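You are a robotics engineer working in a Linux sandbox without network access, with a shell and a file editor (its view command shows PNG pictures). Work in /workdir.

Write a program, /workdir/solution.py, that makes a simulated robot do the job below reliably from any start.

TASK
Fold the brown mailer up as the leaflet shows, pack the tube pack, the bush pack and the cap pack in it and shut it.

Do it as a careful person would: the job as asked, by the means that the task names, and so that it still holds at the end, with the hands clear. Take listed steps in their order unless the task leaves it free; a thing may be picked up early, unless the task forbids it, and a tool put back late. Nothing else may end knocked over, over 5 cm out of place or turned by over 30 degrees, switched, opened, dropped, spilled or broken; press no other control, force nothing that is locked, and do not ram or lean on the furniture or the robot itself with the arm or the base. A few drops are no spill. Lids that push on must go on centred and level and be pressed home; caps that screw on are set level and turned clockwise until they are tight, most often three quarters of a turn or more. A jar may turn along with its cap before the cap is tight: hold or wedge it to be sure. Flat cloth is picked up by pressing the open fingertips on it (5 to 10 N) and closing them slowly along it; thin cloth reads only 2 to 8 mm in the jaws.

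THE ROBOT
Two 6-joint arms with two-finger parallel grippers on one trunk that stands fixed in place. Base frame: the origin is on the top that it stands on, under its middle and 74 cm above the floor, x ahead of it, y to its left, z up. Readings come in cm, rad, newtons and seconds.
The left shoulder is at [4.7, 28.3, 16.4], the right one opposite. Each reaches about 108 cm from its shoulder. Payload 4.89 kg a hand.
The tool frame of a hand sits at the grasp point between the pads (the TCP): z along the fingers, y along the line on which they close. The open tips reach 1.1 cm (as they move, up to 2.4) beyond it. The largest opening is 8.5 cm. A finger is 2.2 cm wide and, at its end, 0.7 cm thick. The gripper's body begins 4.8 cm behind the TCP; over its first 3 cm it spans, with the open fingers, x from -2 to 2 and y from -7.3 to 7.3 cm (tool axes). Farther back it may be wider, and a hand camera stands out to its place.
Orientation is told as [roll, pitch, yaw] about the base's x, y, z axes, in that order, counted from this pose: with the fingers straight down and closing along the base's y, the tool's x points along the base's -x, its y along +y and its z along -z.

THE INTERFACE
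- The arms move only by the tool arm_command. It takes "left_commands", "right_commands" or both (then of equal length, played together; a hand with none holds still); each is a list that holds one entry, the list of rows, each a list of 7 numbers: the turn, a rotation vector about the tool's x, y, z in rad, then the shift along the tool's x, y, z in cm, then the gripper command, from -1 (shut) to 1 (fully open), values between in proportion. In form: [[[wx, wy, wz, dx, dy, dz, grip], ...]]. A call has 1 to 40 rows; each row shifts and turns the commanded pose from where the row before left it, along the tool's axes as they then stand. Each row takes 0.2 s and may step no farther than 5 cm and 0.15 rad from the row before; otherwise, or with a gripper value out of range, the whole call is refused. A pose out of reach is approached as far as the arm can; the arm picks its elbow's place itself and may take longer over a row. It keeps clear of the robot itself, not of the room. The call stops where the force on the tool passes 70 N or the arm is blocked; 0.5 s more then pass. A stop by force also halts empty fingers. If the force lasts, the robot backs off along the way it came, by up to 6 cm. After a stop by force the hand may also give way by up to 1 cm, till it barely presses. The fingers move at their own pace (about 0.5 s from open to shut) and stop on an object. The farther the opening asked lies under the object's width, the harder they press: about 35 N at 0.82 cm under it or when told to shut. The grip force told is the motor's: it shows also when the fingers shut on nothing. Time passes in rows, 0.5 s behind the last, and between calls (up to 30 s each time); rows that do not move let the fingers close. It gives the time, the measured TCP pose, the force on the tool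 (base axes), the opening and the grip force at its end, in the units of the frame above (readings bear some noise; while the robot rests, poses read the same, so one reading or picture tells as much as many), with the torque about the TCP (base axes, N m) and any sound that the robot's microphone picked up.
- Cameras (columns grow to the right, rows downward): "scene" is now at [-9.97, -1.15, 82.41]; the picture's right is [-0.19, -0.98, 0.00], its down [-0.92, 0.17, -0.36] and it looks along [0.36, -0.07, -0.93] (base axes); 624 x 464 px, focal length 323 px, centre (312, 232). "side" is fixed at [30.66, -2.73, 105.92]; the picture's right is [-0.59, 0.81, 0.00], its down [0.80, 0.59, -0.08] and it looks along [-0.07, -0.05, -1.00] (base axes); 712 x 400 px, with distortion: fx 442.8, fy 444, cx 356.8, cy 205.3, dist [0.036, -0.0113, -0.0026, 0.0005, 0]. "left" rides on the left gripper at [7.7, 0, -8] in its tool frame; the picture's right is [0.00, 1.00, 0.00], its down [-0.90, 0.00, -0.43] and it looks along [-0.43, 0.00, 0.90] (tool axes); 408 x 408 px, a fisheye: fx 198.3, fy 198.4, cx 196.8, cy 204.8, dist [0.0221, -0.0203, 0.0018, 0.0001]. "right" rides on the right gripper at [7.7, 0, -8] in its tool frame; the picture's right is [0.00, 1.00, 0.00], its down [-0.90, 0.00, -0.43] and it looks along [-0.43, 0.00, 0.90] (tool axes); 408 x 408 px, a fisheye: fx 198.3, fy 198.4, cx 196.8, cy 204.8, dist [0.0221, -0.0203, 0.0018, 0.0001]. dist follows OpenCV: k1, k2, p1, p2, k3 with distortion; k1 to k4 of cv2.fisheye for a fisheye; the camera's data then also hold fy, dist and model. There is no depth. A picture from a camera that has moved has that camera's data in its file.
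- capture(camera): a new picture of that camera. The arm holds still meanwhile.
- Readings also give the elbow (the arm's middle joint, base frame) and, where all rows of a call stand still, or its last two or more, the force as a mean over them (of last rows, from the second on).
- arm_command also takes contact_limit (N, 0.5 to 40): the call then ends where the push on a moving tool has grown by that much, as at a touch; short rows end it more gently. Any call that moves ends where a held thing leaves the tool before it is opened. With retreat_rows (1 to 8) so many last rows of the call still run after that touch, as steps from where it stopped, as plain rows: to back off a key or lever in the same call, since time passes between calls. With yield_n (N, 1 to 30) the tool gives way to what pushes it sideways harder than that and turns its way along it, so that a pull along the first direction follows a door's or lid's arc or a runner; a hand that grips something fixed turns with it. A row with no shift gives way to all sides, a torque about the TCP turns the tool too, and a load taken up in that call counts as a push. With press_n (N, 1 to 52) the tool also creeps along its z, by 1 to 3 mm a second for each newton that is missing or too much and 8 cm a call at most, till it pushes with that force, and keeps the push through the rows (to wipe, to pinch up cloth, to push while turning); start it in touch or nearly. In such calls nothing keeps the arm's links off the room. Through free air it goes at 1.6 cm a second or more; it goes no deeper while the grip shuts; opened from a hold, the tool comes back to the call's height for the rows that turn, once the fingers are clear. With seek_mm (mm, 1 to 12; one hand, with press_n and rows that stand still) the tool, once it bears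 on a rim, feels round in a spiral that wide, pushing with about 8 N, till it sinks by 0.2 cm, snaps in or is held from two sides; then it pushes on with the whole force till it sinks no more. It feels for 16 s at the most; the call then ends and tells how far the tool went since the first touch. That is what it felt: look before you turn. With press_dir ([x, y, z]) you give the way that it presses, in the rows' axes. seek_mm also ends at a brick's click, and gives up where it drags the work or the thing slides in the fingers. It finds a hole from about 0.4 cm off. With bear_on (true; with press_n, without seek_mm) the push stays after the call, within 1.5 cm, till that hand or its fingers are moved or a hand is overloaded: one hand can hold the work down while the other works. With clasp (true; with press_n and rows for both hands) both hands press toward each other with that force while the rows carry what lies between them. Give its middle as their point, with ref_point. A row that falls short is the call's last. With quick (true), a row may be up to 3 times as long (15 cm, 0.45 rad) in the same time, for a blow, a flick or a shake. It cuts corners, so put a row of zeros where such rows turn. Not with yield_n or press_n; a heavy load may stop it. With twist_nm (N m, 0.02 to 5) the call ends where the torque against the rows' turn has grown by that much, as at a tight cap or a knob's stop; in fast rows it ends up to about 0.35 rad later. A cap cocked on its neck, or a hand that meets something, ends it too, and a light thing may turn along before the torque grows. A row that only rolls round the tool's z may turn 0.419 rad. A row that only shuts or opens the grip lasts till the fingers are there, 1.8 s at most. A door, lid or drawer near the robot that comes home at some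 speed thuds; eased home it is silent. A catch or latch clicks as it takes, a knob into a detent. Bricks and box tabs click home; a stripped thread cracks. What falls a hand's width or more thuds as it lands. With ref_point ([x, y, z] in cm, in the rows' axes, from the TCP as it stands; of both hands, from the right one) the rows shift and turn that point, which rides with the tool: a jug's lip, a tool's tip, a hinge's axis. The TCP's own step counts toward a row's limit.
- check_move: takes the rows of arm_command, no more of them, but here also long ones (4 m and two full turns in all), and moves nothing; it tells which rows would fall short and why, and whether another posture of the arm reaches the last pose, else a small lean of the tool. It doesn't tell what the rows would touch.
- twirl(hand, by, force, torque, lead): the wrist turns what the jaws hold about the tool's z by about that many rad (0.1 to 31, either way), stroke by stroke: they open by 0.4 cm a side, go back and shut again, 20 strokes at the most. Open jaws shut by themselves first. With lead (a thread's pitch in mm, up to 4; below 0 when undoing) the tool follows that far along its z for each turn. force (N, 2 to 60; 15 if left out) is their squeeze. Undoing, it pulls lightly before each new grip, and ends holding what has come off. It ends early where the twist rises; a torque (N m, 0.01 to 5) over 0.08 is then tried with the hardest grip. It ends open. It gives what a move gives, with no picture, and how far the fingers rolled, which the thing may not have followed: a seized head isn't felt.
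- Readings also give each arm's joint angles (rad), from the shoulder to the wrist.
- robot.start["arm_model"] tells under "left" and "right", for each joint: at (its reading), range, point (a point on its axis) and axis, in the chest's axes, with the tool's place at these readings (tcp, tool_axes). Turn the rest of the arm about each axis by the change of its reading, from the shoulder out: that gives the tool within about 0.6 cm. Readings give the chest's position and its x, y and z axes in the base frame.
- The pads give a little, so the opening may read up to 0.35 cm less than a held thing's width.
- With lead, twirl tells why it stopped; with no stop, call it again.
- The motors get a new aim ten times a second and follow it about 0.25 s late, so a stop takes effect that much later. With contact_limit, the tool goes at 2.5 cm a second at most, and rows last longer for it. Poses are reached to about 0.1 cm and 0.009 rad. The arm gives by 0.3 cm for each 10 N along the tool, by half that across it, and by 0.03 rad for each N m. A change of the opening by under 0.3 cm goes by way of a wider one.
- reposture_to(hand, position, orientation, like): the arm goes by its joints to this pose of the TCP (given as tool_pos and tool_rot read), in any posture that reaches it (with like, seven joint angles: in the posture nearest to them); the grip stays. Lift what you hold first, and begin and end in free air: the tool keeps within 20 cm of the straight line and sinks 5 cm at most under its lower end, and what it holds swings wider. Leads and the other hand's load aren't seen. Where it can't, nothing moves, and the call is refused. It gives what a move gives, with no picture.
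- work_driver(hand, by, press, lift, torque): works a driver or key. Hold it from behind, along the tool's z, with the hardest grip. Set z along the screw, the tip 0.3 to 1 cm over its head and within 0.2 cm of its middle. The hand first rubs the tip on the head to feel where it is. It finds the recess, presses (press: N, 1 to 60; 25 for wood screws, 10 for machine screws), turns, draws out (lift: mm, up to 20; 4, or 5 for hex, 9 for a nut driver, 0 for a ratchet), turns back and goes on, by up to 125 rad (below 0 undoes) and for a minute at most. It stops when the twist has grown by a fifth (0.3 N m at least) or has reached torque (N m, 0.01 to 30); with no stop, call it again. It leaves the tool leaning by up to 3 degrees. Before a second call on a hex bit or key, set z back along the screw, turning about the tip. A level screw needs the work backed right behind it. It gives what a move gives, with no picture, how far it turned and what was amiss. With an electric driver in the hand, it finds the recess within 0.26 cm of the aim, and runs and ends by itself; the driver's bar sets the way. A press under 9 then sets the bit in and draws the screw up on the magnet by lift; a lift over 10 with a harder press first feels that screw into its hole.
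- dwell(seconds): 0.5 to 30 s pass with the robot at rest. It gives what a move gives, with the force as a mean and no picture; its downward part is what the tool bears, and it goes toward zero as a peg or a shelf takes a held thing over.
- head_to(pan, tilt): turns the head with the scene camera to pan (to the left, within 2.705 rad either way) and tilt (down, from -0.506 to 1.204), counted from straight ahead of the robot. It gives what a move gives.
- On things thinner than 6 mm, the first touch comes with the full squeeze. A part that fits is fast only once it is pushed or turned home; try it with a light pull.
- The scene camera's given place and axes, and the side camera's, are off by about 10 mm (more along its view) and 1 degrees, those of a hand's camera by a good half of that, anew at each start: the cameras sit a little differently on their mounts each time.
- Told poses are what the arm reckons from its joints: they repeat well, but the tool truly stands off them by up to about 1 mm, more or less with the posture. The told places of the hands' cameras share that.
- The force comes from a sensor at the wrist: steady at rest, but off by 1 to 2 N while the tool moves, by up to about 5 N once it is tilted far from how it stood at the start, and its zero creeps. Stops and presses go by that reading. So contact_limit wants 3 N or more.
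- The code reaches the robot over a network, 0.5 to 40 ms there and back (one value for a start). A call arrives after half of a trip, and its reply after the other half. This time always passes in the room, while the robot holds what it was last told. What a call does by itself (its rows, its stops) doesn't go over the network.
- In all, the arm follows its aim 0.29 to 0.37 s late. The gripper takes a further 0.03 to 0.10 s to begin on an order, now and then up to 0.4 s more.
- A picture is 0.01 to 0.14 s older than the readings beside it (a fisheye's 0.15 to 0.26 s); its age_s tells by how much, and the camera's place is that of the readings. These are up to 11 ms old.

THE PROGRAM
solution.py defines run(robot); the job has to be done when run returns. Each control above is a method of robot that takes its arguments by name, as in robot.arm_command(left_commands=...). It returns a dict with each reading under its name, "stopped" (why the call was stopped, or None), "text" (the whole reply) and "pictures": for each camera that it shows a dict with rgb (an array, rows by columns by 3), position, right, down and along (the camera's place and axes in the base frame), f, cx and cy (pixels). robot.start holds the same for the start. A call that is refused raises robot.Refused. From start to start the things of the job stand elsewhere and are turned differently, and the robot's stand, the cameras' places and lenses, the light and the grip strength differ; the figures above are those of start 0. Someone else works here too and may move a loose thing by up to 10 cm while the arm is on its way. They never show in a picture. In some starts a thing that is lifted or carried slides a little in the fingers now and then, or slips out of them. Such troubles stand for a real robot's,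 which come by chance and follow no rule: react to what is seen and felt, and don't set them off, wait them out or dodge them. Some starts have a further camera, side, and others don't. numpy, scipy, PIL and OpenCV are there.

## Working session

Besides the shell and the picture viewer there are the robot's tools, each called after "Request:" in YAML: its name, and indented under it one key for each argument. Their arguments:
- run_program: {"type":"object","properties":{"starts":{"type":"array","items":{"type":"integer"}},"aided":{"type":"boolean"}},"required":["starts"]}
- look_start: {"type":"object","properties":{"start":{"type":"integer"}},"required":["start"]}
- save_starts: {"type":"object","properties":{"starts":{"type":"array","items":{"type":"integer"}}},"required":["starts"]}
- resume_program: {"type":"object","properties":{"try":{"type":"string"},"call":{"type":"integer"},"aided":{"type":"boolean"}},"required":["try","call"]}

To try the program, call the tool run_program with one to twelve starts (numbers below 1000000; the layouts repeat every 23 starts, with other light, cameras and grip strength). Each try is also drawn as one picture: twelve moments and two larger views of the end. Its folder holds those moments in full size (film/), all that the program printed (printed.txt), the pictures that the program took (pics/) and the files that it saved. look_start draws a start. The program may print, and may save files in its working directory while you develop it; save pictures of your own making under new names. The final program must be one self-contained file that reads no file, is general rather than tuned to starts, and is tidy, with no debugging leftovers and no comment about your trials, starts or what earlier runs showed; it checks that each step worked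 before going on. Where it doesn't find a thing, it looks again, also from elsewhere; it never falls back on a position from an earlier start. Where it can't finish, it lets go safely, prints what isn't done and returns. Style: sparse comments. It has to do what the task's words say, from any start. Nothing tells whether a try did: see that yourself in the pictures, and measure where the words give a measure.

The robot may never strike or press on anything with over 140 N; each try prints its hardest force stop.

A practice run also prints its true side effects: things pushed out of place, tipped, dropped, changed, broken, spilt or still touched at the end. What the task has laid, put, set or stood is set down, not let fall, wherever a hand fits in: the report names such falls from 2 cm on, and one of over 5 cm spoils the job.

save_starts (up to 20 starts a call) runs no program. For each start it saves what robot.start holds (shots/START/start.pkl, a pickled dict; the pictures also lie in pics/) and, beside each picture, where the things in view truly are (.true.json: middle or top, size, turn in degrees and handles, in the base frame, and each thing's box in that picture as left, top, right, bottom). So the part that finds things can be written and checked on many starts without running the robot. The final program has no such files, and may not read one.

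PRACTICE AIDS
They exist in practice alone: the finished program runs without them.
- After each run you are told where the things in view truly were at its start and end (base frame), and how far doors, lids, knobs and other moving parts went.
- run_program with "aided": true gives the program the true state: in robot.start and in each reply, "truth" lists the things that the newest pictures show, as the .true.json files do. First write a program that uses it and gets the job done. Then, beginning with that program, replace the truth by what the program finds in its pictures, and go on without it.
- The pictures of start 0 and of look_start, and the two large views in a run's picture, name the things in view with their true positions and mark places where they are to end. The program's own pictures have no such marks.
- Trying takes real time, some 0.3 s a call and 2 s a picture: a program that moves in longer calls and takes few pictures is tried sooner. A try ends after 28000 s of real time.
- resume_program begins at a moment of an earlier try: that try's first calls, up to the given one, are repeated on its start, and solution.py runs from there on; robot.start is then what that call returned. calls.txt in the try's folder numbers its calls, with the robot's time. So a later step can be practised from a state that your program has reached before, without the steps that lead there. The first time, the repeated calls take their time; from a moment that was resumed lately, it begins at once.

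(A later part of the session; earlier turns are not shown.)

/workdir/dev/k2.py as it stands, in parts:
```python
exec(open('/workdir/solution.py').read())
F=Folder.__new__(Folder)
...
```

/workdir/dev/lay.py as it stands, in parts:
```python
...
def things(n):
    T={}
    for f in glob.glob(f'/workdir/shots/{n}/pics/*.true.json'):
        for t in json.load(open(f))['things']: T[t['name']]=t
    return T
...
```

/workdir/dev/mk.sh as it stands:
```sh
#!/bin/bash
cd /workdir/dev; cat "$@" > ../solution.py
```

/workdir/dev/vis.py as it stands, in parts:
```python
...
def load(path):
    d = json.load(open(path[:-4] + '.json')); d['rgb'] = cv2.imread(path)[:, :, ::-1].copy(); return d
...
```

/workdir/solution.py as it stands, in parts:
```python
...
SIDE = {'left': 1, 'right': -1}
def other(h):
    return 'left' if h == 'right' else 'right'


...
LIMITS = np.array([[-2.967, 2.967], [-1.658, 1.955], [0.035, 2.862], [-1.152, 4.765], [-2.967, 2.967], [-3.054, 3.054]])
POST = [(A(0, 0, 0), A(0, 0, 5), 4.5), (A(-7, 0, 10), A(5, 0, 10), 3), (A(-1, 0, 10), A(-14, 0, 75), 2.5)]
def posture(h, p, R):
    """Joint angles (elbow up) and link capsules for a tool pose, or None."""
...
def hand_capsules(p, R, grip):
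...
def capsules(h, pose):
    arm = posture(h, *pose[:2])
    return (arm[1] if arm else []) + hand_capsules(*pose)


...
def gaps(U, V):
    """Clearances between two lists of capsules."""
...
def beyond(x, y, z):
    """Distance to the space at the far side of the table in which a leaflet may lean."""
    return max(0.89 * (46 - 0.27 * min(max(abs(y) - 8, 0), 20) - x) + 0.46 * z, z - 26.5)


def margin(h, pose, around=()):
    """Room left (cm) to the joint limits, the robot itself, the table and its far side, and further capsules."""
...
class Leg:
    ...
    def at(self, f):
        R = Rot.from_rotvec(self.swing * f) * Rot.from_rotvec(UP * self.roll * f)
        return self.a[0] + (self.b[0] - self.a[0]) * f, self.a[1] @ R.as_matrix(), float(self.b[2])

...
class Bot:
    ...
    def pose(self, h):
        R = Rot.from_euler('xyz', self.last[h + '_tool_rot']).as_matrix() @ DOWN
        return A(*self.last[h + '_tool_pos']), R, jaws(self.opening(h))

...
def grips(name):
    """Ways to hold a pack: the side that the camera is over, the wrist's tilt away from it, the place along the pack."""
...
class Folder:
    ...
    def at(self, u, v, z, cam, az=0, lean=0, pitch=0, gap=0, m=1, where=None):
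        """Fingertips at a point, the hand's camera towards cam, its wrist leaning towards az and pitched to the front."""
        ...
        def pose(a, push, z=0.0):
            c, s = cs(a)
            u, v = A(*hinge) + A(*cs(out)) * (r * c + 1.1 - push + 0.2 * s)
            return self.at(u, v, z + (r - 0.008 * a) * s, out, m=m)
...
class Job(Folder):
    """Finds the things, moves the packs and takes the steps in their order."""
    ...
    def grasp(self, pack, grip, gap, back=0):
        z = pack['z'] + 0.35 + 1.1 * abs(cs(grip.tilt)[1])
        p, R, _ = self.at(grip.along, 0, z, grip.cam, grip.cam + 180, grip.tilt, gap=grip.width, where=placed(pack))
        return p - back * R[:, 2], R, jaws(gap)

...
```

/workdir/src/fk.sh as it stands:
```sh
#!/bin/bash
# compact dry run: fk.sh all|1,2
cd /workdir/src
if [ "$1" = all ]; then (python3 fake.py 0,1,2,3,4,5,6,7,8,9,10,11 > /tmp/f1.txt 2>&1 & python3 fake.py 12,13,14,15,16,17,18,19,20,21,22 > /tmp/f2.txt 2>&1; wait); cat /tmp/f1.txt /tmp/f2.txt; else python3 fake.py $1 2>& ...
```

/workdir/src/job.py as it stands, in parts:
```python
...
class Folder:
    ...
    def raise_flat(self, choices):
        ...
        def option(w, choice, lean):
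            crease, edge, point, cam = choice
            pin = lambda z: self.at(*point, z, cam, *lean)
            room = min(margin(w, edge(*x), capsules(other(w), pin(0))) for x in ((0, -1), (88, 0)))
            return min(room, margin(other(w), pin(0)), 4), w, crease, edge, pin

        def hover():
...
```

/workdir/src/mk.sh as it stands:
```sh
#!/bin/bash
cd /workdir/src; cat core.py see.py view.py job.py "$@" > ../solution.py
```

Request:
resume_program:
  try: "054_start239"
  call: 398
  aided: true

```text
start 239: the program ran to its end; ended at 740 s after 50 calls; force stops 0; side effects: none; picture: runs/058_start239/film.png
truly, at the start (base frame, cm): brown mailer middle [20.9, 6.8, 0.2], turned -125.0 degrees; tube pack middle [25.8, 37.5, 0.9], turned -92.0 degrees; brown mailer inside top [21.2, 6.5, 0.3], turned -125.0 degrees; bush pack middle [9.9, -20.8, 0.9], turned -33.0 degrees; cap pack middle [17.2, -33.4, 0.9], turned 121.0 degrees; leaflet middle [55.8, 9.5, 13.3], turned -75.0 degrees; supply carton middle [63.5, -41.0, 5.0], turned -94.0 degrees; brown mailer left inner wall middle [32.9, 23.7, 0.2], turned to 0.0 degrees (shut 90.0, open 0.0); brown mailer left wall top middle [30.8, 20.8, 0.2], turned to 0.0 degrees (shut 90.0, open 0.0); brown mailer left back ear middle [35.6, 11.9, 0.2], turned to 0.0 degrees (shut 90.0, open 0.0); brown mailer left outer wall middle [28.8, 17.9, 0.2], turned to -0.0 degrees (shut 90.0, open 0.0); brown mailer left lid wing middle [42.5, 5.7, 0.2], turned to 0.0 degrees (shut 90.0, open 0.0); brown mailer tuck flap middle [42.8, -8.7, 0.2], turned to -0.0 degrees (shut 90.0, open 0.0); brown mailer left front ear middle [20.8, 22.3, 0.2], turned to -0.0 degrees (shut 90.0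, open 0.0); brown mailer back wall middle [28.4, 1.5, 0.2], turned to -0.0 degrees (shut 90.0, open 0.0); brown mailer lid middle [35.7, -3.7, 0.2], turned to -0.0 degrees (shut 90.0, open 0.0)
truly, at the end (base frame, cm): brown mailer middle [17.4, -0.1, 0.2], turned 89.0 degrees; brown mailer inside top [17.0, -0.1, 0.3], turned 89.0 degrees; bush pack middle [18.5, 4.3, 1.2], turned -89.0 degrees; cap pack middle [18.5, -4.4, 1.2], turned 87.0 degrees; leaflet middle [55.9, 9.5, 13.3], turned -75.0 degrees; supply carton middle [63.5, -41.0, 5.0], turned -94.0 degrees; brown mailer right wall top middle [17.5, 9.9, 6.7], turned to 85.4 degrees (shut 90.0, open 0.0); brown mailer left wall top middle [17.2, -10.1, 6.7], turned to 88.0 degrees (shut 90.0, open 0.0); brown mailer left front ear middle [20.8, -10.2, 3.5], turned to 89.5 degrees (shut 90.0, open 0.0); brown mailer right front ear middle [21.1, 9.8, 3.5], turned to 89.5 degrees (shut 90.0, open 0.0); brown mailer right outer wall middle [17.5, 10.2, 3.4], turned to 89.6 degrees (shut 90.0, open 0.0); brown mailer left outer wall middle [17.2, -10.5, 3.4], turned to 89.5 degrees (shut 90.0, open 0.0); brown mailer right lid wing middle [17.2, 9.1, 4.2], turned to 89.0 degrees (shut 90.0, open 0.0); brown mailer left lid wing middle [16.9, -9.3, 4.2], turned to 89.0 degrees (shut 90.0, open 0.0); brown mailer right inner wall middle [17.5, 9.5, 3.5], turned to 93.9 degrees (shut 90.0, open 0.0); brown mailer left inner wall middle [17.2, -9.8, 3.5], turned to 91.4 degrees (shut 90.0, open 0.0)
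truly, parts that move: brown mailer left inner wall turns from 90 (shut) to 0 (open) degrees: 0 at the start, 0 to 91.4 on the way, 91.4 at the end; brown mailer left wall top turns from 90 (shut) to 0 (open) degrees: 0 at the start, 0 to 89.2 on the way, 88 at the end; brown mailer left back ear turns from 90 (shut) to 0 (open) degrees: 0 at the start, 0 to 89.5 on the way, 89.5 at the end; brown mailer left outer wall turns from 90 (shut) to 0 (open) degrees: -0 at the start, -0 to 89.5 on the way, 89.5 at the end; brown mailer left lid wing turns from 90 (shut) to 0 (open) degrees: 0 at the start, 0 to 96.8 on the way, 89 at the end; brown mailer tuck flap turns from 90 (shut) to 0 (open) degrees: -0 at the start, -0 to 109.6 on the way, 86.4 at the end; brown mailer left front ear turns from 90 (shut) to 0 (open) degrees: -0 at the start, -0 to 89.5 on the way, 89.5 at the end; brown mailer back wall turns from 90 (shut) to 0 (open) degrees: -0 at the start, -0 to 88.2 on the way, 88.2 at the end
```

```bash
cd /workdir/src; cat ../runs/058_start239/log.txt | cut -c1-170
```

```text
== fold the tuck flap try 0 #398 t=642
#399 park+6 l e0.2,0.1,-0.2 r @29.6,0.1,89 FE+=90 O+=90 T+=88 I+=91 FE-=90 O-=90 T-=89 I-=90   
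#400 square_up+4 l FR=84 BA=84 BE+=90   
#404 look 0 q0.82 err 0.16,-0.01,-0.5   
#405 square_up+5 l   
#406 hold_wall+1 l op0.96   
#407 square_up+10 l op0.96 @22.9,0.1,90   
#411 look 1 q0.81 err 0.14,-0.10,0.2   
#412 fold_tuck+8 r   
#413 fold_tuck+9 r F3,2,1 op0.32 TU=110   
#415 fold_tuck+11 r TU=61   
#419 look 2 q0.89 err 0.12,-0.14,-0.0  ?TU=60 
== fold the wings in and shut the lid try 0 #419 t=673
#420 withdraw+3 l   
#421 fold_wings+19 l r BE-=90   
#425 look 3 q0.87 err 0.01,-0.08,-0.3   
#426 fold_wings+20 l op0.28 r op0.32 TU=58 W+=97 W-=97   
#427 fold_wings+25 l op0.28 r op0.32 @17.7,0.0,90   
#428 fold_wings+26 l op0.32 r F1,3,1 op0.28 @17.2,-0.1,89 BA=87 LI=49 W+=91 W-=93   
#429 leave+2 r W-=88   
#430 shut+21 r   
#434 look 4 q0.92 err 0.43,0.04,0.6   
#435 shut+22 r   
   STOP stopped in row 18 (right hand): the force on the tool changed by as much as was asked; the
#436 shut+23 r TU=64   
#437 leave+2 l TU=66 W+=88   
#438 shut+27 l   
#439 gently+1 r F-3,0,4 op7.64 LI=70 TU=96   
#440 gently+1 r F0,0,4 LI=92 TU=87 T+=85   
#442 shut+34 r   
#443 shut+35 r l   
#447 look 5 q0.90 err 0.10,-0.03,0.3  ?LI=98 ?W+=90 ?W-=90 
#448 park+6 l e0.3,0.0,-0.1 r e0.4,0.0,-0.2   
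DONE t=740
real 157
```

```bash
cd /workdir/src; ./mk.sh; cat > ../dev/k5.py <<'EOF'
exec(open('/workdir/solution.py').read())
F=Job.__new__(Job)
def parts(h,pose,around):
    arm=posture(h,*pose[:2]); q,c=arm[0],arm[1]+hand_capsules(*pose); own=gaps(c[5:],c[:5])
    far=min(beyond(*p)-r for a,b,r in c[4:] for p in (a,b))
    d=dict(lim=20*np.minimum(q-LIMITS[:,0],LIMITS[:,1]-q).min()-0.6,q5=20*(min(q[4],np.pi-q[4])-0.3),o1=own[:3,:3].min()-4.3,o2=own[3:,:3].min()-3.7,o3=own[3:,4].min()-3,far=far,post=gaps(c,POST).min()-1,oth=gaps(c,around).min()-1 if around else 9,tab=min(min(a[2],b[2])-r for a,b,r in c[4:11])-0.5)
    return ' '.join('%s %.1f'%kv for kv in d.items() if kv[1]<2)
g=[g for g in grips('cap') if g.cam==270 and g.tilt==-15][0]
print(parts('right',F.grasp(dict(x=31.8,y=-24,yaw=-90,z=0),g,5.4),[]))
import json,glob
for n in (0,1,15):
    t=[t for f in glob.glob(f'/workdir/shots/{n}/pics/*.true.json') for t in json.load(open(f))['things'] if t['name']=='brown mailer'][0]
    F.state=dict(x=t['centre'][0],y=t['centre'][1],yaw=t['yaw']); print(n,F.state); res=[]
    for w,(u,v,cam),lean in product(SIDE,product((-6,-3.5,3.5,6),(2,4.3),(0,180)),[(0,0)]+[(az,12) for az in (20,160,90,270)]):
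        edge=F.edge((u,-5.9),270,6.5); pin=F.at(u,v,0,cam,*lean); C=capsules(other(w),pin)
        room=min(min(margin(w,edge(*x),C) for x in ((0,-1),(88,0))),margin(other(w),pin),4)
        res.append((round(room,2),w,u,v,cam,lean,parts(w,edge(0,-1),C),'|',parts(w,edge(88,0),C),'|',parts(other(w),pin,[])))
    for r in sorted(res,key=lambda r:-r[0])[:4]: print('  ',*r)
EOF
python3 ../dev/k5.py
```

```text
lim 0.8 o1 -0.9
0 {'x': 27.7, 'y': -2.8, 'yaw': 96.0}
   0.7 left 6 2 0 (160, 12) far 0.7 | oth 1.3 | 
   0.7 left 6 2 0 (90, 12) far 0.7 |  | 
   0.7 left 6 2 180 (160, 12) far 0.7 | oth 1.3 | 
   0.7 left 6 2 180 (90, 12) far 0.7 |  | 
1 {'x': 30.1, 'y': 3.5, 'yaw': 100.0}
   -0.29 left 3.5 2 0 (160, 12) far -1.9 | oth 1.3 | 
   -0.29 left 3.5 2 0 (90, 12) far -1.9 | oth 1.7 | 
   -0.29 left 3.5 2 180 (160, 12) far -1.9 | oth 1.3 | 
   -0.29 left 3.5 2 180 (90, 12) far -1.9 | oth 1.7 | 
15 {'x': 28.3, 'y': -13.7, 'yaw': 80.0}
   -0.3 left 6 2 0 (160, 12) far -2.0 | oth 1.3 | 
   -0.3 left 6 2 0 (90, 12) far -2.0 | oth 1.1 | 
   -0.3 left 6 2 180 (160, 12) far -2.0 | oth 1.3 | 
   -0.3 left 6 2 180 (90, 12) far -2.0 | oth 1.1 | 
```

```bash
cd /workdir/src; python3 - <<'EOF'
s=open('job.py').read()
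s=s.replace("""            room = min(margin(w, edge(*x), capsules(other(w), pin(0))) for x in ((0, -1), (88, 0)))
            return min(room, margin(other(w), pin(0)), 4), w, crease, edge, pin
""","""            room = [margin(w, edge(*x), capsules(other(w), pin(0))) for x in ((0, -1), (88, 0))] + [margin(other(w), pin(0))]
            return min(*room, 4) + 0.1 * np.minimum(room, 4).sum(), w, crease, edge, pin
""")
open('job.py','w').write(s)
EOF
./mk.sh dev.py x1.py; ./fk.sh all
```

```text
 | 0: t=534 | 1: lift+7 right -0.3; t=493 | 2: t=532 | 3: t=511 | 4: t=510 | 5: t=554 | 6: t=526 | 7: t=525 | 8: t=561 | 9: t=611 | 10: lower+4 right -1.0; release+2 right -1.0; t=547 | 11: t=543 | 12: t=506 | 13: t=498 | 14: plan tube 20,-38,-66 None 0.6s; t=503 | 15: t=504 | 16: t=545 | 17: t=498 | 18: t=585 | 19: t=507 | 20: t=593 | 21: t=512 | 22: t=523 | 
```

Request:
run_program:
  starts: [232,234,236,238,239,240,241,242,243,244,245,248]
  aided: true

```text
start 232: the program ran to its end; ended at 652 s after 375 calls; force stops 0; side effects: none; picture: runs/059_start232/film.png
truly, at the start (base frame, cm): brown mailer middle [18.8, 1.1, 0.2], turned 69.0 degrees; tube pack middle [25.7, -44.9, 0.9], turned -99.0 degrees; brown mailer inside top [18.4, 1.2, 0.3], turned 69.0 degrees; bush pack middle [22.3, 28.7, 0.9], turned -87.0 degrees; cap pack middle [5.8, 28.8, 0.9], turned -68.0 degrees; brown mailer front wall middle [27.3, -2.2, 0.2], turned to 0.0 degrees (shut 90.0, open 0.0); brown mailer right front ear middle [31.7, 9.6, 0.2], turned to -0.0 degrees (shut 90.0, open 0.0); brown mailer left front ear middle [22.7, -13.9, 0.2], turned to -0.0 degrees (shut 90.0, open 0.0)
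truly, at the end (base frame, cm): brown mailer middle [17.5, -0.1, 0.2], turned 88.0 degrees; tube pack middle [13.5, -0.1, 1.2], turned 88.0 degrees; brown mailer inside top [17.1, 0.0, 0.3], turned 88.0 degrees; bush pack middle [18.5, 4.1, 1.2], turned 90.0 degrees; brown mailer right wall top middle [17.8, 10.0, 6.7], turned to 84.1 degrees (shut 90.0, open 0.0); brown mailer left wall top middle [17.3, -10.1, 6.7], turned to 87.7 degrees (shut 90.0, open 0.0); brown mailer right front ear middle [21.4, 9.9, 3.5], turned to 89.5 degrees (shut 90.0, open 0.0); brown mailer left front ear middle [20.9, -10.2, 3.5], turned to 89.5 degrees (shut 90.0, open 0.0); brown mailer right outer wall middle [17.8, 10.3, 3.4], turned to 89.6 degrees (shut 90.0, open 0.0); brown mailer left outer wall middle [17.2, -10.4, 3.4], turned to 89.6 degrees (shut 90.0, open 0.0); brown mailer right lid wing middle [17.5, 9.2, 4.1], turned to 89.0 degrees (shut 90.0, open 0.0); brown mailer right inner wall middle [17.8, 9.6, 3.5], turned to 95.3 degrees (shut 90.0, open 0.0); brown mailer left lid wing middle [16.9, -9.3, 4.1], turned to 89.0 degrees (shut 90.0, open 0.0); brown mailer left inner wall middle [17.3, -9.7, 3.5], turned to 91.6 degrees (shut 90.0, open 0.0); brown mailer right back ear middle [14.5, 10.1, 3.3], turned to 89.5 degrees (shut 90.0, open 0.0); brown mailer left back ear middle [13.9, -10.0, 3.3], turned to 89.5 degrees (shut 90.0, open 0.0)
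truly, parts that move: brown mailer front wall turns from 90 (shut) to 0 (open) degrees: 0 at the start, -17.9 to 146.4 on the way, 84.1 at the end; brown mailer right front ear turns from 90 (shut) to 0 (open) degrees: -0 at the start, -23 to 147.9 on the way, 89.5 at the end; brown mailer left front ear turns from 90 (shut) to 0 (open) degrees: -0 at the start, -23 to 151.2 on the way, 89.5 at the end; brown mailer right wall top turns from 90 (shut) to 0 (open) degrees: 0 at the start, -0.2 to 90.3 on the way, 84.1 at the end; brown mailer right inner wall turns from 90 (shut) to 0 (open) degrees: 0 at the start, 0 to 143.5 on the way, 95.3 at the end; brown mailer right outer wall turns from 90 (shut) to 0 (open) degrees: -0 at the start, -0.1 to 90.5 on the way, 89.6 at the end; brown mailer right back ear turns from 90 (shut) to 0 (open) degrees: 0 at the start, 0 to 130.2 on the way, 89.5 at the end; brown mailer left outer wall turns from 90 (shut) to 0 (open) degrees: -0 at the start, -2 to 90.4 on the way, 89.6 at the end

start 234: the program ran to its end; ended at 615 s after 345 calls; force stops 0; side effects: none; picture: runs/059_start234/film.png
truly, at the start (base frame, cm): brown mailer middle [18.3, -5.5, 0.2], turned 80.0 degrees; tube pack middle [23.2, -55.7, 0.9], turned -28.0 degrees; brown mailer inside top [17.9, -5.4, 0.3], turned 80.0 degrees; bush pack middle [23.4, 31.7, 0.9], turned 175.0 degrees; cap pack middle [28.5, 23.3, 0.9], turned 167.0 degrees; brown mailer right front ear middle [29.3, 5.5, 0.2], turned to -0.0 degrees (shut 90.0, open 0.0); brown mailer left front ear middle [25.1, -19.4, 0.2], turned to -0.0 degrees (shut 90.0, open 0.0); brown mailer right inner wall middle [21.7, 15.0, 0.2], turned to 0.0 degrees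 (shut 90.0, open 0.0); brown mailer front wall middle [27.3, -7.0, 0.2], turned to 0.0 degrees (shut 90.0, open 0.0); brown mailer right wall top middle [21.1, 11.5, 0.2], turned to 0.0 degrees (shut 90.0, open 0.0); brown mailer right outer wall middle [20.6, 7.9, 0.2], turned to -0.0 degrees (shut 90.0, open 0.0)
truly, at the end (base frame, cm): brown mailer middle [17.6, -0.1, 0.2], turned 90.0 degrees; tube pack middle [13.5, 0.0, 1.2], turned -90.0 degrees; brown mailer inside top [17.2, -0.1, 0.3], turned 90.0 degrees; bush pack middle [18.4, 3.8, 1.2], turned 90.0 degrees; cap pack middle [18.7, -4.6, 1.2], turned 88.0 degrees; brown mailer left wall top middle [17.5, -10.2, 6.7], turned to 89.4 degrees (shut 90.0, open 0.0); brown mailer right wall top middle [17.6, 9.9, 6.7], turned to 87.3 degrees (shut 90.0, open 0.0); brown mailer left front ear middle [21.1, -10.2, 3.5], turned to 89.5 degrees (shut 90.0, open 0.0); brown mailer right front ear middle [21.2, 9.9, 3.5], turned to 89.5 degrees (shut 90.0, open 0.0); brown mailer left outer wall middle [17.5, -10.5, 3.4], turned to 89.6 degrees (shut 90.0, open 0.0); brown mailer right outer wall middle [17.6, 10.2, 3.4], turned to 89.6 degrees (shut 90.0, open 0.0); brown mailer left lid wing middle [17.2, -9.4, 4.1], turned to 88.8 degrees (shut 90.0, open 0.0); brown mailer left inner wall middle [17.5, -9.8, 3.5], turned to 90.1 degrees (shut 90.0, open 0.0); brown mailer right lid wing middle [17.3, 9.1, 4.1], turned to 89.0 degrees (shut 90.0, open 0.0); brown mailer right inner wall middle [17.6, 9.5, 3.5], turned to 92.1 degrees (shut 90.0, open 0.0); brown mailer left back ear middle [14.1, -10.1, 3.3], turned to 89.5 degrees (shut 90.0, open 0.0)
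truly, parts that move: brown mailer right front ear turns from 90 (shut) to 0 (open) degrees: -0 at the start, -24.1 to 149.6 on the way, 89.5 at the end; brown mailer left front ear turns from 90 (shut) to 0 (open) degrees: -0 at the start, -24.1 to 150.1 on the way, 89.5 at the end; brown mailer right inner wall turns from 90 (shut) to 0 (open) degrees: 0 at the start, 0 to 143.1 on the way, 92.1 at the end; brown mailer front wall turns from 90 (shut) to 0 (open) degrees: 0 at the start, -17.3 to 146.8 on the way, 84.4 at the end; brown mailer right wall top turns from 90 (shut) to 0 (open) degrees: 0 at the start, -0.3 to 93.8 on the way, 87.3 at the end; brown mailer right outer wall turns from 90 (shut) to 0 (open) degrees: -0 at the start, -1.8 to 90.6 on the way, 89.6 at the end; brown mailer left outer wall turns from 90 (shut) to 0 (open) degrees: -0 at the start, -0 to 90.4 on the way, 89.6 at the end; brown mailer left wall top turns from 90 (shut) to 0 (open) degrees: 0 at the start, -0.3 to 92.6 on the way, 89.4 at the end

start 236: the program ran to its end; ended at 642 s after 377 calls; force stops 0; side effects: none; picture: runs/059_start236/film.png
truly, at the start (base frame, cm): brown mailer middle [21.3, 1.4, 0.2], turned 117.0 degrees; tube pack middle [15.3, -29.5, 0.9], turned 170.0 degrees; brown mailer inside top [20.9, 1.2, 0.3], turned 117.0 degrees; bush pack middle [27.5, 36.5, 0.9], turned 176.0 degrees; cap pack middle [17.1, 36.2, 0.9], turned 58.0 degrees; brown mailer left front ear middle [35.1, -5.7, 0.2], turned to -0.0 degrees (shut 90.0, open 0.0); brown mailer left inner wall middle [30.8, -17.0, 0.2], turned to 0.0 degrees (shut 90.0, open 0.0); brown mailer left wall top middle [29.2, -13.9, 0.2], turned to 0.0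 degrees (shut 90.0, open 0.0); brown mailer front wall middle [29.4, 5.6, 0.2], turned to 0.0 degrees (shut 90.0, open 0.0); brown mailer left outer wall middle [27.5, -10.7, 0.2], turned to -0.0 degrees (shut 90.0, open 0.0)
truly, at the end (base frame, cm): brown mailer middle [18.1, -0.1, 0.2], turned 89.0 degrees; tube pack middle [14.0, -0.2, 1.2], turned -91.0 degrees; brown mailer inside top [17.7, -0.1, 0.3], turned 89.0 degrees; bush pack middle [18.9, 4.3, 1.2], turned -90.0 degrees; cap pack middle [19.0, -4.0, 1.2], turned 89.0 degrees; brown mailer right wall top middle [18.2, 9.9, 6.7], turned to 84.6 degrees (shut 90.0, open 0.0); brown mailer left wall top middle [17.9, -10.1, 6.7], turned to 87.6 degrees (shut 90.0, open 0.0); brown mailer right front ear middle [21.8, 9.9, 3.5], turned to 89.5 degrees (shut 90.0, open 0.0); brown mailer left front ear middle [21.5, -10.2, 3.5], turned to 89.5 degrees (shut 90.0, open 0.0); brown mailer right outer wall middle [18.2, 10.3, 3.4], turned to 89.6 degrees (shut 90.0, open 0.0); brown mailer left outer wall middle [17.9, -10.5, 3.4], turned to 89.5 degrees (shut 90.0, open 0.0); brown mailer right inner wall middle [18.2, 9.5, 3.5], turned to 94.8 degrees (shut 90.0, open 0.0); brown mailer right lid wing middle [17.6, 9.2, 4.2], turned to 89.0 degrees (shut 90.0, open 0.0); brown mailer left inner wall middle [17.9, -9.7, 3.5], turned to 91.8 degrees (shut 90.0, open 0.0); brown mailer left lid wing middle [17.3, -9.3, 4.2], turned to 89.0 degrees (shut 90.0, open 0.0); brown mailer right back ear middle [14.7, 10.0, 3.5], turned to 89.5 degrees (shut 90.0, open 0.0)
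truly, parts that move: brown mailer left front ear turns from 90 (shut) to 0 (open) degrees: -0 at the start, -21.8 to 148.9 on the way, 89.5 at the end; brown mailer left inner wall turns from 90 (shut) to 0 (open) degrees: 0 at the start, 0 to 144.1 on the way, 91.8 at the end; brown mailer left wall top turns from 90 (shut) to 0 (open) degrees: 0 at the start, -0.3 to 90.8 on the way, 87.6 at the end; brown mailer front wall turns from 90 (shut) to 0 (open) degrees: 0 at the start, -17.2 to 146 on the way, 84.1 at the end; brown mailer left outer wall turns from 90 (shut) to 0 (open) degrees: -0 at the start, -0 to 90.5 on the way, 89.5 at the end; brown mailer right front ear turns from 90 (shut) to 0 (open) degrees: -0 at the start, -21.8 to 150.3 on the way, 89.5 at the end; brown mailer left back ear turns from 90 (shut) to 0 (open) degrees: 0 at the start, 0 to 131.7 on the way, 89.5 at the end; brown mailer right outer wall turns from 90 (shut) to 0 (open) degrees: -0 at the start, -2.2 to 90.5 on the way, 89.6 at the end

start 238: the program ran to its end; ended at 711 s after 409 calls; force stops 0; side effects: none; picture: runs/059_start238/film.png
truly, at the start (base frame, cm): brown mailer middle [19.0, 3.9, 0.2], turned 115.0 degrees; tube pack middle [22.8, -44.2, 0.9], turned 91.0 degrees; brown mailer inside top [18.6, 3.7, 0.3], turned 115.0 degrees; bush pack middle [26.5, 30.3, 0.9], turned -159.0 degrees; cap pack middle [14.6, 31.8, 0.9], turned 155.0 degrees; brown mailer left front ear middle [32.6, -3.6, 0.2], turned to -0.0 degrees (shut 90.0, open 0.0); brown mailer left inner wall middle [27.9, -14.8, 0.2], turned to 0.0 degrees (shut 90.0, open 0.0); brown mailer left wall top middle [26.4, -11.6, 0.2], turned to 0.0 degrees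 (shut 90.0, open 0.0); brown mailer right front ear middle [21.7, 19.2, 0.2], turned to -0.0 degrees (shut 90.0, open 0.0); brown mailer left outer wall middle [24.8, -8.4, 0.2], turned to -0.0 degrees (shut 90.0, open 0.0); brown mailer front wall middle [27.2, 7.8, 0.2], turned to 0.0 degrees (shut 90.0, open 0.0)
truly, at the end (base frame, cm): brown mailer middle [17.9, -0.1, 0.2], turned 91.0 degrees; tube pack middle [13.8, 0.3, 1.2], turned -89.0 degrees; brown mailer inside top [17.5, -0.1, 0.3], turned 91.0 degrees; bush pack middle [18.7, 4.5, 1.2], turned -89.0 degrees; cap pack middle [19.1, -4.2, 1.2], turned 90.0 degrees; brown mailer left wall top middle [18.0, -10.1, 6.7], turned to 88.9 degrees (shut 90.0, open 0.0); brown mailer right wall top middle [17.7, 10.0, 6.7], turned to 87.2 degrees (shut 90.0, open 0.0); brown mailer left front ear middle [21.5, -10.0, 3.5], turned to 89.5 degrees (shut 90.0, open 0.0); brown mailer right front ear middle [21.3, 10.0, 3.5], turned to 89.5 degrees (shut 90.0, open 0.0); brown mailer left outer wall middle [18.0, -10.4, 3.4], turned to 89.6 degrees (shut 90.0, open 0.0); brown mailer right outer wall middle [17.7, 10.3, 3.4], turned to 89.5 degrees (shut 90.0, open 0.0); brown mailer left inner wall middle [18.0, -9.7, 3.5], turned to 90.9 degrees (shut 90.0, open 0.0); brown mailer left lid wing middle [17.4, -9.3, 4.2], turned to 88.5 degrees (shut 90.0, open 0.0); brown mailer right inner wall middle [17.8, 9.6, 3.5], turned to 92.2 degrees (shut 90.0, open 0.0); brown mailer right lid wing middle [17.2, 9.2, 4.2], turned to 89.0 degrees (shut 90.0, open 0.0); brown mailer left back ear middle [14.5, -10.1, 3.4], turned to 89.5 degrees (shut 90.0, open 0.0)
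truly, parts that move: brown mailer left front ear turns from 90 (shut) to 0 (open) degrees: -0 at the start, -23 to 148 on the way, 89.5 at the end; brown mailer left inner wall turns from 90 (shut) to 0 (open) degrees: 0 at the start, 0 to 145.1 on the way, 90.9 at the end; brown mailer left wall top turns from 90 (shut) to 0 (open) degrees: 0 at the start, -0.4 to 92.1 on the way, 88.9 at the end; brown mailer right front ear turns from 90 (shut) to 0 (open) degrees: -0 at the start, -23 to 149.2 on the way, 89.5 at the end; brown mailer left outer wall turns from 90 (shut) to 0 (open) degrees: -0 at the start, -1.9 to 91.3 on the way, 89.6 at the end; brown mailer front wall turns from 90 (shut) to 0 (open) degrees: 0 at the start, -16.9 to 146.4 on the way, 84.3 at the end; brown mailer left back ear turns from 90 (shut) to 0 (open) degrees: 0 at the start, -0.2 to 130.8 on the way, 89.5 at the end; brown mailer right outer wall turns from 90 (shut) to 0 (open) degrees: -0 at the start, -0.1 to 90.4 on the way, 89.5 at the end

start 239: the program ran to its end; ended at 754 s after 437 calls; force stops 0; side effects: none; picture: runs/059_start239/film.png
truly, at the start (base frame, cm): brown mailer middle [20.9, 6.8, 0.2], turned -125.0 degrees; tube pack middle [25.8, 37.5, 0.9], turned -92.0 degrees; brown mailer inside top [21.2, 6.5, 0.3], turned -125.0 degrees; bush pack middle [9.9, -20.8, 0.9], turned -33.0 degrees; cap pack middle [17.2, -33.4, 0.9], turned 121.0 degrees; leaflet middle [55.8, 9.5, 13.3], turned -75.0 degrees; supply carton middle [63.5, -41.0, 5.0], turned -94.0 degrees; brown mailer left inner wall middle [32.9, 23.7, 0.2], turned to 0.0 degrees (shut 90.0, open 0.0); brown mailer left wall top middle [30.8, 20.8, 0.2],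 turned to 0.0 degrees (shut 90.0, open 0.0); brown mailer left back ear middle [35.6, 11.9, 0.2], turned to 0.0 degrees (shut 90.0, open 0.0); brown mailer left outer wall middle [28.8, 17.9, 0.2], turned to -0.0 degrees (shut 90.0, open 0.0); brown mailer left lid wing middle [42.5, 5.7, 0.2], turned to 0.0 degrees (shut 90.0, open 0.0); brown mailer tuck flap middle [42.8, -8.7, 0.2], turned to -0.0 degrees (shut 90.0, open 0.0); brown mailer left front ear middle [20.8, 22.3, 0.2], turned to -0.0 degrees (shut 90.0, open 0.0); brown mailer back wall middle [28.4, 1.5, 0.2], turned to -0.0 degrees (shut 90.0, open 0.0); brown mailer lid middle [35.7, -3.7, 0.2], turned to -0.0 degrees (shut 90.0, open 0.0)
truly, at the end (base frame, cm): brown mailer middle [17.6, 0.0, 0.2], turned 88.0 degrees; tube pack middle [13.6, 0.2, 1.2], turned -92.0 degrees; brown mailer inside top [17.2, 0.0, 0.3], turned 88.0 degrees; bush pack middle [18.4, -4.7, 1.2], turned 87.0 degrees; cap pack middle [19.0, 4.6, 1.2], turned 88.0 degrees; leaflet middle [55.8, 9.5, 13.3], turned -75.0 degrees; brown mailer right wall top middle [18.0, 10.0, 6.7], turned to 83.1 degrees (shut 90.0, open 0.0); brown mailer left wall top middle [17.2, -10.1, 6.7], turned to 86.1 degrees (shut 90.0, open 0.0); supply carton middle [63.5, -41.0, 5.0], turned -94.0 degrees; brown mailer right front ear middle [21.6, 9.8, 3.5], turned to 89.5 degrees (shut 90.0, open 0.0); brown mailer left front ear middle [20.8, -10.2, 3.5], turned to 89.5 degrees (shut 90.0, open 0.0); brown mailer right outer wall middle [18.0, 10.3, 3.4], turned to 89.6 degrees (shut 90.0, open 0.0); brown mailer right lid wing middle [17.7, 9.2, 4.1], turned to 89.0 degrees (shut 90.0, open 0.0); brown mailer left outer wall middle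 [17.2, -10.4, 3.4], turned to 89.6 degrees (shut 90.0, open 0.0); brown mailer right inner wall middle [18.0, 9.6, 3.5], turned to 96.3 degrees (shut 90.0, open 0.0); brown mailer left lid wing middle [17.0, -9.3, 4.1], turned to 89.0 degrees (shut 90.0, open 0.0)
truly, parts that move: brown mailer left inner wall turns from 90 (shut) to 0 (open) degrees: 0 at the start, 0 to 143.8 on the way, 93.3 at the end; brown mailer left wall top turns from 90 (shut) to 0 (open) degrees: 0 at the start, -4.9 to 90.2 on the way, 86.1 at the end; brown mailer left back ear turns from 90 (shut) to 0 (open) degrees: 0 at the start, 0 to 128.8 on the way, 89.5 at the end; brown mailer left outer wall turns from 90 (shut) to 0 (open) degrees: -0 at the start, -2.5 to 90.5 on the way, 89.6 at the end; brown mailer left lid wing turns from 90 (shut) to 0 (open) degrees: 0 at the start, 0 to 98.4 on the way, 89 at the end; brown mailer tuck flap turns from 90 (shut) to 0 (open) degrees: -0 at the start, -0 to 108 on the way, 87.3 at the end; brown mailer left front ear turns from 90 (shut) to 0 (open) degrees: -0 at the start, -23.4 to 149.3 on the way, 89.5 at the end; brown mailer back wall turns from 90 (shut) to 0 (open) degrees: -0 at the start, -0.1 to 137.4 on the way, 89.3 at the end

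start 240: the program ran to its end; ended at 691 s after 375 calls; force stops 0; side effects: none; picture: runs/059_start240/film.png
truly, at the start (base frame, cm): brown mailer middle [15.6, -1.0, 0.2], turned 70.0 degrees; tube pack middle [0.4, -27.2, 0.9], turned 123.0 degrees; brown mailer inside top [15.2, -0.9, 0.3], turned 70.0 degrees; bush pack middle [20.8, 31.3, 0.9], turned -6.0 degrees; cap pack middle [0.2, 29.1, 0.9], turned 9.0 degrees; brown mailer right front ear middle [28.4, 7.7, 0.2], turned to -0.0 degrees (shut 90.0, open 0.0); brown mailer front wall middle [24.2, -4.2, 0.2], turned to 0.0 degrees (shut 90.0, open 0.0); brown mailer right outer wall middle [20.3, 11.7, 0.2], turned to -0.0 degrees (shut 90.0, open 0.0); brown mailer right wall top middle [21.6, 15.1, 0.2], turned to 0.0 degrees (shut 90.0, open 0.0); brown mailer right inner wall middle [22.8, 18.4, 0.2], turned to 0.0 degrees (shut 90.0, open 0.0); brown mailer left front ear middle [19.7, -16.0, 0.2], turned to -0.0 degrees (shut 90.0, open 0.0)
truly, at the end (base frame, cm): brown mailer middle [17.6, 0.0, 0.2], turned 90.0 degrees; tube pack middle [13.6, -0.1, 1.2], turned -90.0 degrees; brown mailer inside top [17.2, 0.0, 0.3], turned 90.0 degrees; bush pack middle [18.5, 4.8, 1.2], turned -88.0 degrees; cap pack middle [18.7, -4.3, 1.2], turned -90.0 degrees; brown mailer right wall top middle [17.7, 10.0, 6.7], turned to 85.9 degrees (shut 90.0, open 0.0); brown mailer left wall top middle [17.6, -10.0, 6.7], turned to 88.4 degrees (shut 90.0, open 0.0); brown mailer left front ear middle [21.2, -10.0, 3.5], turned to 89.5 degrees (shut 90.0, open 0.0); brown mailer right front ear middle [21.3, 10.0, 3.5], turned to 89.5 degrees (shut 90.0, open 0.0);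 brown mailer left outer wall middle [17.6, -10.3, 3.4], turned to 89.5 degrees (shut 90.0, open 0.0); brown mailer right outer wall middle [17.7, 10.4, 3.4], turned to 89.6 degrees (shut 90.0, open 0.0); brown mailer left lid wing middle [17.2, -9.2, 4.2], turned to 89.0 degrees (shut 90.0, open 0.0); brown mailer right lid wing middle [17.3, 9.3, 4.2], turned to 89.0 degrees (shut 90.0, open 0.0); brown mailer right inner wall middle [17.7, 9.7, 3.5], turned to 93.5 degrees (shut 90.0, open 0.0); brown mailer left inner wall middle [17.6, -9.6, 3.5], turned to 91.0 degrees (shut 90.0, open 0.0); brown mailer right back ear middle [14.3, 10.0, 3.4], turned to 89.5 degrees (shut 90.0, open 0.0)
truly, parts that move: brown mailer right front ear turns from 90 (shut) to 0 (open) degrees: -0 at the start, -23.9 to 147.1 on the way, 89.5 at the end; brown mailer front wall turns from 90 (shut) to 0 (open) degrees: 0 at the start, -18.7 to 146.8 on the way, 84.2 at the end; brown mailer right outer wall turns from 90 (shut) to 0 (open) degrees: -0 at the start, -2 to 90.4 on the way, 89.6 at the end; brown mailer right wall top turns from 90 (shut) to 0 (open) degrees: 0 at the start, -0.3 to 92.2 on the way, 85.9 at the end; brown mailer right inner wall turns from 90 (shut) to 0 (open) degrees: 0 at the start, 0 to 143.2 on the way, 93.5 at the end; brown mailer left front ear turns from 90 (shut) to 0 (open) degrees: -0 at the start, -23.9 to 150.9 on the way, 89.5 at the end; brown mailer right back ear turns from 90 (shut) to 0 (open) degrees: 0 at the start, -0.4 to 129.7 on the way, 89.5 at the end; brown mailer left outer wall turns from 90 (shut) to 0 (open) degrees: -0 at the start, -0 to 90.4 on the way, 89.5 at the end

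start 241: the program ran to its end; ended at 779 s after 464 calls; force stops 0; side effects: none; picture: runs/059_start241/film.png
truly, at the start (base frame, cm): brown mailer middle [22.5, 7.4, 0.2], turned 106.0 degrees; tube pack middle [19.4, -41.3, 0.9], turned -107.0 degrees; brown mailer inside top [22.1, 7.3, 0.3], turned 106.0 degrees; bush pack middle [29.8, 40.9, 0.9], turned 144.0 degrees; cap pack middle [29.5, 30.4, 0.9], turned 43.0 degrees; brown mailer left front ear middle [34.7, -2.1, 0.2], turned to -0.0 degrees (shut 90.0, open 0.0); brown mailer front wall middle [31.3, 10.0, 0.2], turned to 0.0 degrees (shut 90.0, open 0.0); brown mailer left wall top middle [27.3, -9.1, 0.2], turned to 0.0 degrees (shut 90.0, open 0.0); brown mailer left outer wall middle [26.3, -5.6, 0.2], turned to -0.0 degrees (shut 90.0, open 0.0); brown mailer left inner wall middle [28.3, -12.4, 0.2], turned to 0.0 degrees (shut 90.0, open 0.0); brown mailer right front ear middle [27.6, 22.1, 0.2], turned to -0.0 degrees (shut 90.0, open 0.0)
truly, at the end (base frame, cm): brown mailer middle [17.8, -0.1, 0.2], turned 89.0 degrees; tube pack middle [13.7, 0.3, 1.2], turned 89.0 degrees; brown mailer inside top [17.4, -0.1, 0.3], turned 89.0 degrees; bush pack middle [18.8, 4.6, 1.2], turned -88.0 degrees; cap pack middle [19.0, -4.6, 1.2], turned 88.0 degrees; brown mailer right wall top middle [17.9, 9.9, 6.7], turned to 84.5 degrees (shut 90.0, open 0.0); brown mailer left wall top middle [17.6, -10.1, 6.7], turned to 88.1 degrees (shut 90.0, open 0.0); brown mailer right front ear middle [21.5, 9.9, 3.5], turned to 89.5 degrees (shut 90.0, open 0.0); brown mailer left front ear middle [21.2, -10.2, 3.5], turned to 89.5 degrees (shut 90.0, open 0.0);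 brown mailer right outer wall middle [17.9, 10.3, 3.4], turned to 89.6 degrees (shut 90.0, open 0.0); brown mailer left outer wall middle [17.6, -10.5, 3.4], turned to 89.5 degrees (shut 90.0, open 0.0); brown mailer right inner wall middle [17.9, 9.6, 3.5], turned to 95.1 degrees (shut 90.0, open 0.0); brown mailer right lid wing middle [17.3, 9.2, 4.2], turned to 88.8 degrees (shut 90.0, open 0.0); brown mailer left inner wall middle [17.6, -9.7, 3.5], turned to 91.3 degrees (shut 90.0, open 0.0); brown mailer left lid wing middle [17.1, -9.3, 4.2], turned to 89.0 degrees (shut 90.0, open 0.0); brown mailer right back ear middle [14.4, 10.0, 3.5], turned to 89.5 degrees (shut 90.0, open 0.0)
truly, parts that move: brown mailer left front ear turns from 90 (shut) to 0 (open) degrees: -0 at the start, -23.6 to 151.9 on the way, 89.5 at the end; brown mailer front wall turns from 90 (shut) to 0 (open) degrees: 0 at the start, -17.2 to 146.6 on the way, 84.1 at the end; brown mailer left wall top turns from 90 (shut) to 0 (open) degrees: 0 at the start, -0.3 to 90.3 on the way, 88.1 at the end; brown mailer left outer wall turns from 90 (shut) to 0 (open) degrees: -0 at the start, -2.2 to 90.4 on the way, 89.5 at the end; brown mailer left inner wall turns from 90 (shut) to 0 (open) degrees: 0 at the start, 0 to 143.6 on the way, 91.3 at the end; brown mailer right front ear turns from 90 (shut) to 0 (open) degrees: -0 at the start, -23.6 to 147.8 on the way, 89.5 at the end; brown mailer right outer wall turns from 90 (shut) to 0 (open) degrees: -0 at the start, -0 to 90.5 on the way, 89.6 at the end; brown mailer right wall top turns from 90 (shut) to 0 (open) degrees: 0 at the start, -0.3 to 90.2 on the way, 84.5 at the end

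start 242: the program ran to its end; ended at 630 s after 350 calls; force stops 0; side effects: none; picture: runs/059_start242/film.png
truly, at the start (base frame, cm): brown mailer middle [20.1, 1.7, 0.2], turned 72.0 degrees; tube pack middle [33.9, -45.3, 0.9], turned 163.0 degrees; brown mailer inside top [19.7, 1.8, 0.3], turned 72.0 degrees; bush pack middle [24.3, 42.7, 0.9], turned 61.0 degrees; cap pack middle [34.8, 29.3, 0.9], turned -31.0 degrees; brown mailer front wall middle [28.8, -1.2, 0.2], turned to 0.0 degrees (shut 90.0, open 0.0); brown mailer right front ear middle [32.6, 10.8, 0.2], turned to -0.0 degrees (shut 90.0, open 0.0); brown mailer left front ear middle [24.7, -13.1, 0.2], turned to -0.0 degrees (shut 90.0, open 0.0)
truly, at the end (base frame, cm): brown mailer middle [17.2, -0.2, 0.2], turned 89.0 degrees; tube pack middle [13.1, -0.2, 1.2], turned -91.0 degrees; brown mailer inside top [16.8, -0.2, 0.3], turned 89.0 degrees; bush pack middle [18.4, -4.7, 1.2], turned 88.0 degrees; cap pack middle [18.5, 3.9, 1.2], turned 90.0 degrees; brown mailer left wall top middle [17.0, -10.2, 6.7], turned to 88.1 degrees (shut 90.0, open 0.0); brown mailer right wall top middle [17.4, 9.8, 6.7], turned to 84.7 degrees (shut 90.0, open 0.0); brown mailer left front ear middle [20.6, -10.3, 3.5], turned to 89.5 degrees (shut 90.0, open 0.0); brown mailer right front ear middle [21.0, 9.7, 3.5], turned to 89.5 degrees (shut 90.0, open 0.0); brown mailer left outer wall middle [17.0, -10.6, 3.4], turned to 89.6 degrees (shut 90.0, open 0.0); brown mailer right outer wall middle [17.4, 10.1, 3.4], turned to 89.6 degrees (shut 90.0, open 0.0); brown mailer left lid wing middle [16.8, -9.4, 4.2], turned to 89.0 degrees (shut 90.0, open 0.0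); brown mailer right lid wing middle [17.2, 9.0, 4.2], turned to 89.0 degrees (shut 90.0, open 0.0); brown mailer left inner wall middle [17.0, -9.9, 3.5], turned to 91.3 degrees (shut 90.0, open 0.0); brown mailer right inner wall middle [17.4, 9.4, 3.5], turned to 94.7 degrees (shut 90.0, open 0.0); brown mailer left back ear middle [13.7, -10.2, 3.3], turned to 89.5 degrees (shut 90.0, open 0.0)
truly, parts that move: brown mailer front wall turns from 90 (shut) to 0 (open) degrees: 0 at the start, -17.3 to 146.2 on the way, 84.1 at the end; brown mailer right front ear turns from 90 (shut) to 0 (open) degrees: -0 at the start, -22.3 to 149.8 on the way, 89.5 at the end; brown mailer left front ear turns from 90 (shut) to 0 (open) degrees: -0 at the start, -22.3 to 148.6 on the way, 89.5 at the end; brown mailer right wall top turns from 90 (shut) to 0 (open) degrees: 0 at the start, -0.2 to 91.1 on the way, 84.7 at the end; brown mailer right inner wall turns from 90 (shut) to 0 (open) degrees: 0 at the start, 0 to 142.8 on the way, 94.7 at the end; brown mailer right outer wall turns from 90 (shut) to 0 (open) degrees: -0 at the start, -0.1 to 90.4 on the way, 89.6 at the end; brown mailer right back ear turns from 90 (shut) to 0 (open) degrees: 0 at the start, 0 to 130.1 on the way, 89.5 at the end; brown mailer left outer wall turns from 90 (shut) to 0 (open) degrees: -0 at the start, -2.1 to 90.4 on the way, 89.6 at the end

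start 243: the program ran to its end; ended at 642 s after 364 calls; force stops 0; side effects: none; picture: runs/059_start243/film.png
truly, at the start (base frame, cm): brown mailer middle [18.1, 5.8, 0.2], turned 67.0 degrees; tube pack middle [29.0, -27.2, 0.9], turned 142.0 degrees; brown mailer inside top [17.7, 5.9, 0.3], turned 67.0 degrees; bush pack middle [23.3, 35.8, 0.9], turned -3.0 degrees; cap pack middle [33.0, 43.0, 0.9], turned -87.0 degrees; brown mailer right front ear middle [31.3, 13.9, 0.2], turned to -0.0 degrees (shut 90.0, open 0.0); brown mailer front wall middle [26.5, 2.2, 0.2], turned to 0.0 degrees (shut 90.0, open 0.0); brown mailer right outer wall middle [23.4, 18.3, 0.2], turned to -0.0 degrees (shut 90.0, open 0.0); brown mailer right wall top middle [24.8, 21.6, 0.2], turned to 0.0 degrees (shut 90.0, open 0.0); brown mailer right inner wall middle [26.2, 24.9, 0.2], turned to 0.0 degrees (shut 90.0, open 0.0); brown mailer left front ear middle [21.5, -9.3, 0.2], turned to -0.0 degrees (shut 90.0, open 0.0); brown mailer right back ear middle [14.7, 20.9, 0.2], turned to 0.0 degrees (shut 90.0, open 0.0); brown mailer left outer wall middle [12.8, -6.7, 0.2], turned to -0.0 degrees (shut 90.0, open 0.0); brown mailer back wall middle [9.7, 9.3, 0.2], turned to -0.0 degrees (shut 90.0, open 0.0)
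truly, at the end (base frame, cm): brown mailer middle [17.7, 0.0, 0.2], turned 90.0 degrees; brown mailer inside top [17.3, 0.0, 0.3], turned 90.0 degrees; bush pack middle [18.6, 4.8, 1.2], turned 92.0 degrees; cap pack middle [18.9, -4.2, 1.2], turned -91.0 degrees; brown mailer left wall top middle [17.7, -10.0, 6.7], turned to 87.6 degrees (shut 90.0, open 0.0); brown mailer right wall top middle [17.6, 10.0, 6.7], turned to 83.9 degrees (shut 90.0, open 0.0); brown mailer left front ear middle [21.3, -10.0, 3.5], turned to 89.5 degrees (shut 90.0, open 0.0); brown mailer right front ear middle [21.2, 10.0, 3.5], turned to 89.5 degrees (shut 90.0, open 0.0); brown mailer left outer wall middle [17.7, -10.4, 3.4], turned to 89.5 degrees (shut 90.0, open 0.0); brown mailer right outer wall middle [17.6, 10.4, 3.4], turned to 89.6 degrees (shut 90.0, open 0.0); brown mailer left inner wall middle [17.7, -9.6, 3.5], turned to 91.8 degrees (shut 90.0, open 0.0); brown mailer left lid wing middle [17.2, -9.2, 4.1], turned to 89.0 degrees (shut 90.0, open 0.0); brown mailer right inner wall middle [17.6, 9.6, 3.5], turned to 95.5 degrees (shut 90.0, open 0.0); brown mailer right lid wing middle [17.2, 9.2, 4.1], turned to 89.0 degrees (shut 90.0, open 0.0); brown mailer left back ear middle [14.3, -10.0, 3.4], turned to 89.5 degrees (shut 90.0, open 0.0); brown mailer right back ear middle [14.2, 10.0, 3.4], turned to 89.5 degrees (shut 90.0, open 0.0)
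truly, parts that move: brown mailer right front ear turns from 90 (shut) to 0 (open) degrees: -0 at the start, -23.5 to 149.1 on the way, 89.5 at the end; brown mailer front wall turns from 90 (shut) to 0 (open) degrees: 0 at the start, -16.7 to 146.6 on the way, 84.1 at the end; brown mailer right outer wall turns from 90 (shut) to 0 (open) degrees: -0 at the start, -2 to 90.4 on the way, 89.6 at the end; brown mailer right wall top turns from 90 (shut) to 0 (open) degrees: 0 at the start, -0.2 to 89.2 on the way, 83.9 at the end; brown mailer right inner wall turns from 90 (shut) to 0 (open) degrees: 0 at the start, 0 to 142.6 on the way, 95.5 at the end; brown mailer left front ear turns from 90 (shut) to 0 (open) degrees: -0 at the start, -23.5 to 151.7 on the way, 89.5 at the end; brown mailer right back ear turns from 90 (shut) to 0 (open) degrees: 0 at the start, -0.2 to 129.3 on the way, 89.5 at the end; brown mailer left outer wall turns from 90 (shut) to 0 (open) degrees: -0 at the start, -0 to 90.4 on the way, 89.5 at the end

start 244: the program ran to its end; ended at 625 s after 368 calls; force stops 0; side effects: none; picture: runs/059_start244/film.png
truly, at the start (base frame, cm): brown mailer middle [28.3, -0.1, 0.2], turned 112.0 degrees; tube pack middle [20.3, -38.3, 0.9], turned -66.0 degrees; brown mailer inside top [28.0, -0.3, 0.3], turned 112.0 degrees; bush pack middle [33.7, 33.8, 0.9], turned -144.0 degrees; cap pack middle [9.0, 24.4, 0.9], turned -53.0 degrees; brown mailer left front ear middle [41.4, -8.5, 0.2], turned to -0.0 degrees (shut 90.0, open 0.0); brown mailer left inner wall middle [36.0, -19.4, 0.2], turned to 0.0 degrees (shut 90.0, open 0.0); brown mailer left wall top middle [34.7, -16.1, 0.2], turned to 0.0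 degrees (shut 90.0, open 0.0); brown mailer left outer wall middle [33.3, -12.8, 0.2], turned to -0.0 degrees (shut 90.0, open 0.0); brown mailer front wall middle [36.8, 3.2, 0.2], turned to 0.0 degrees (shut 90.0, open 0.0)
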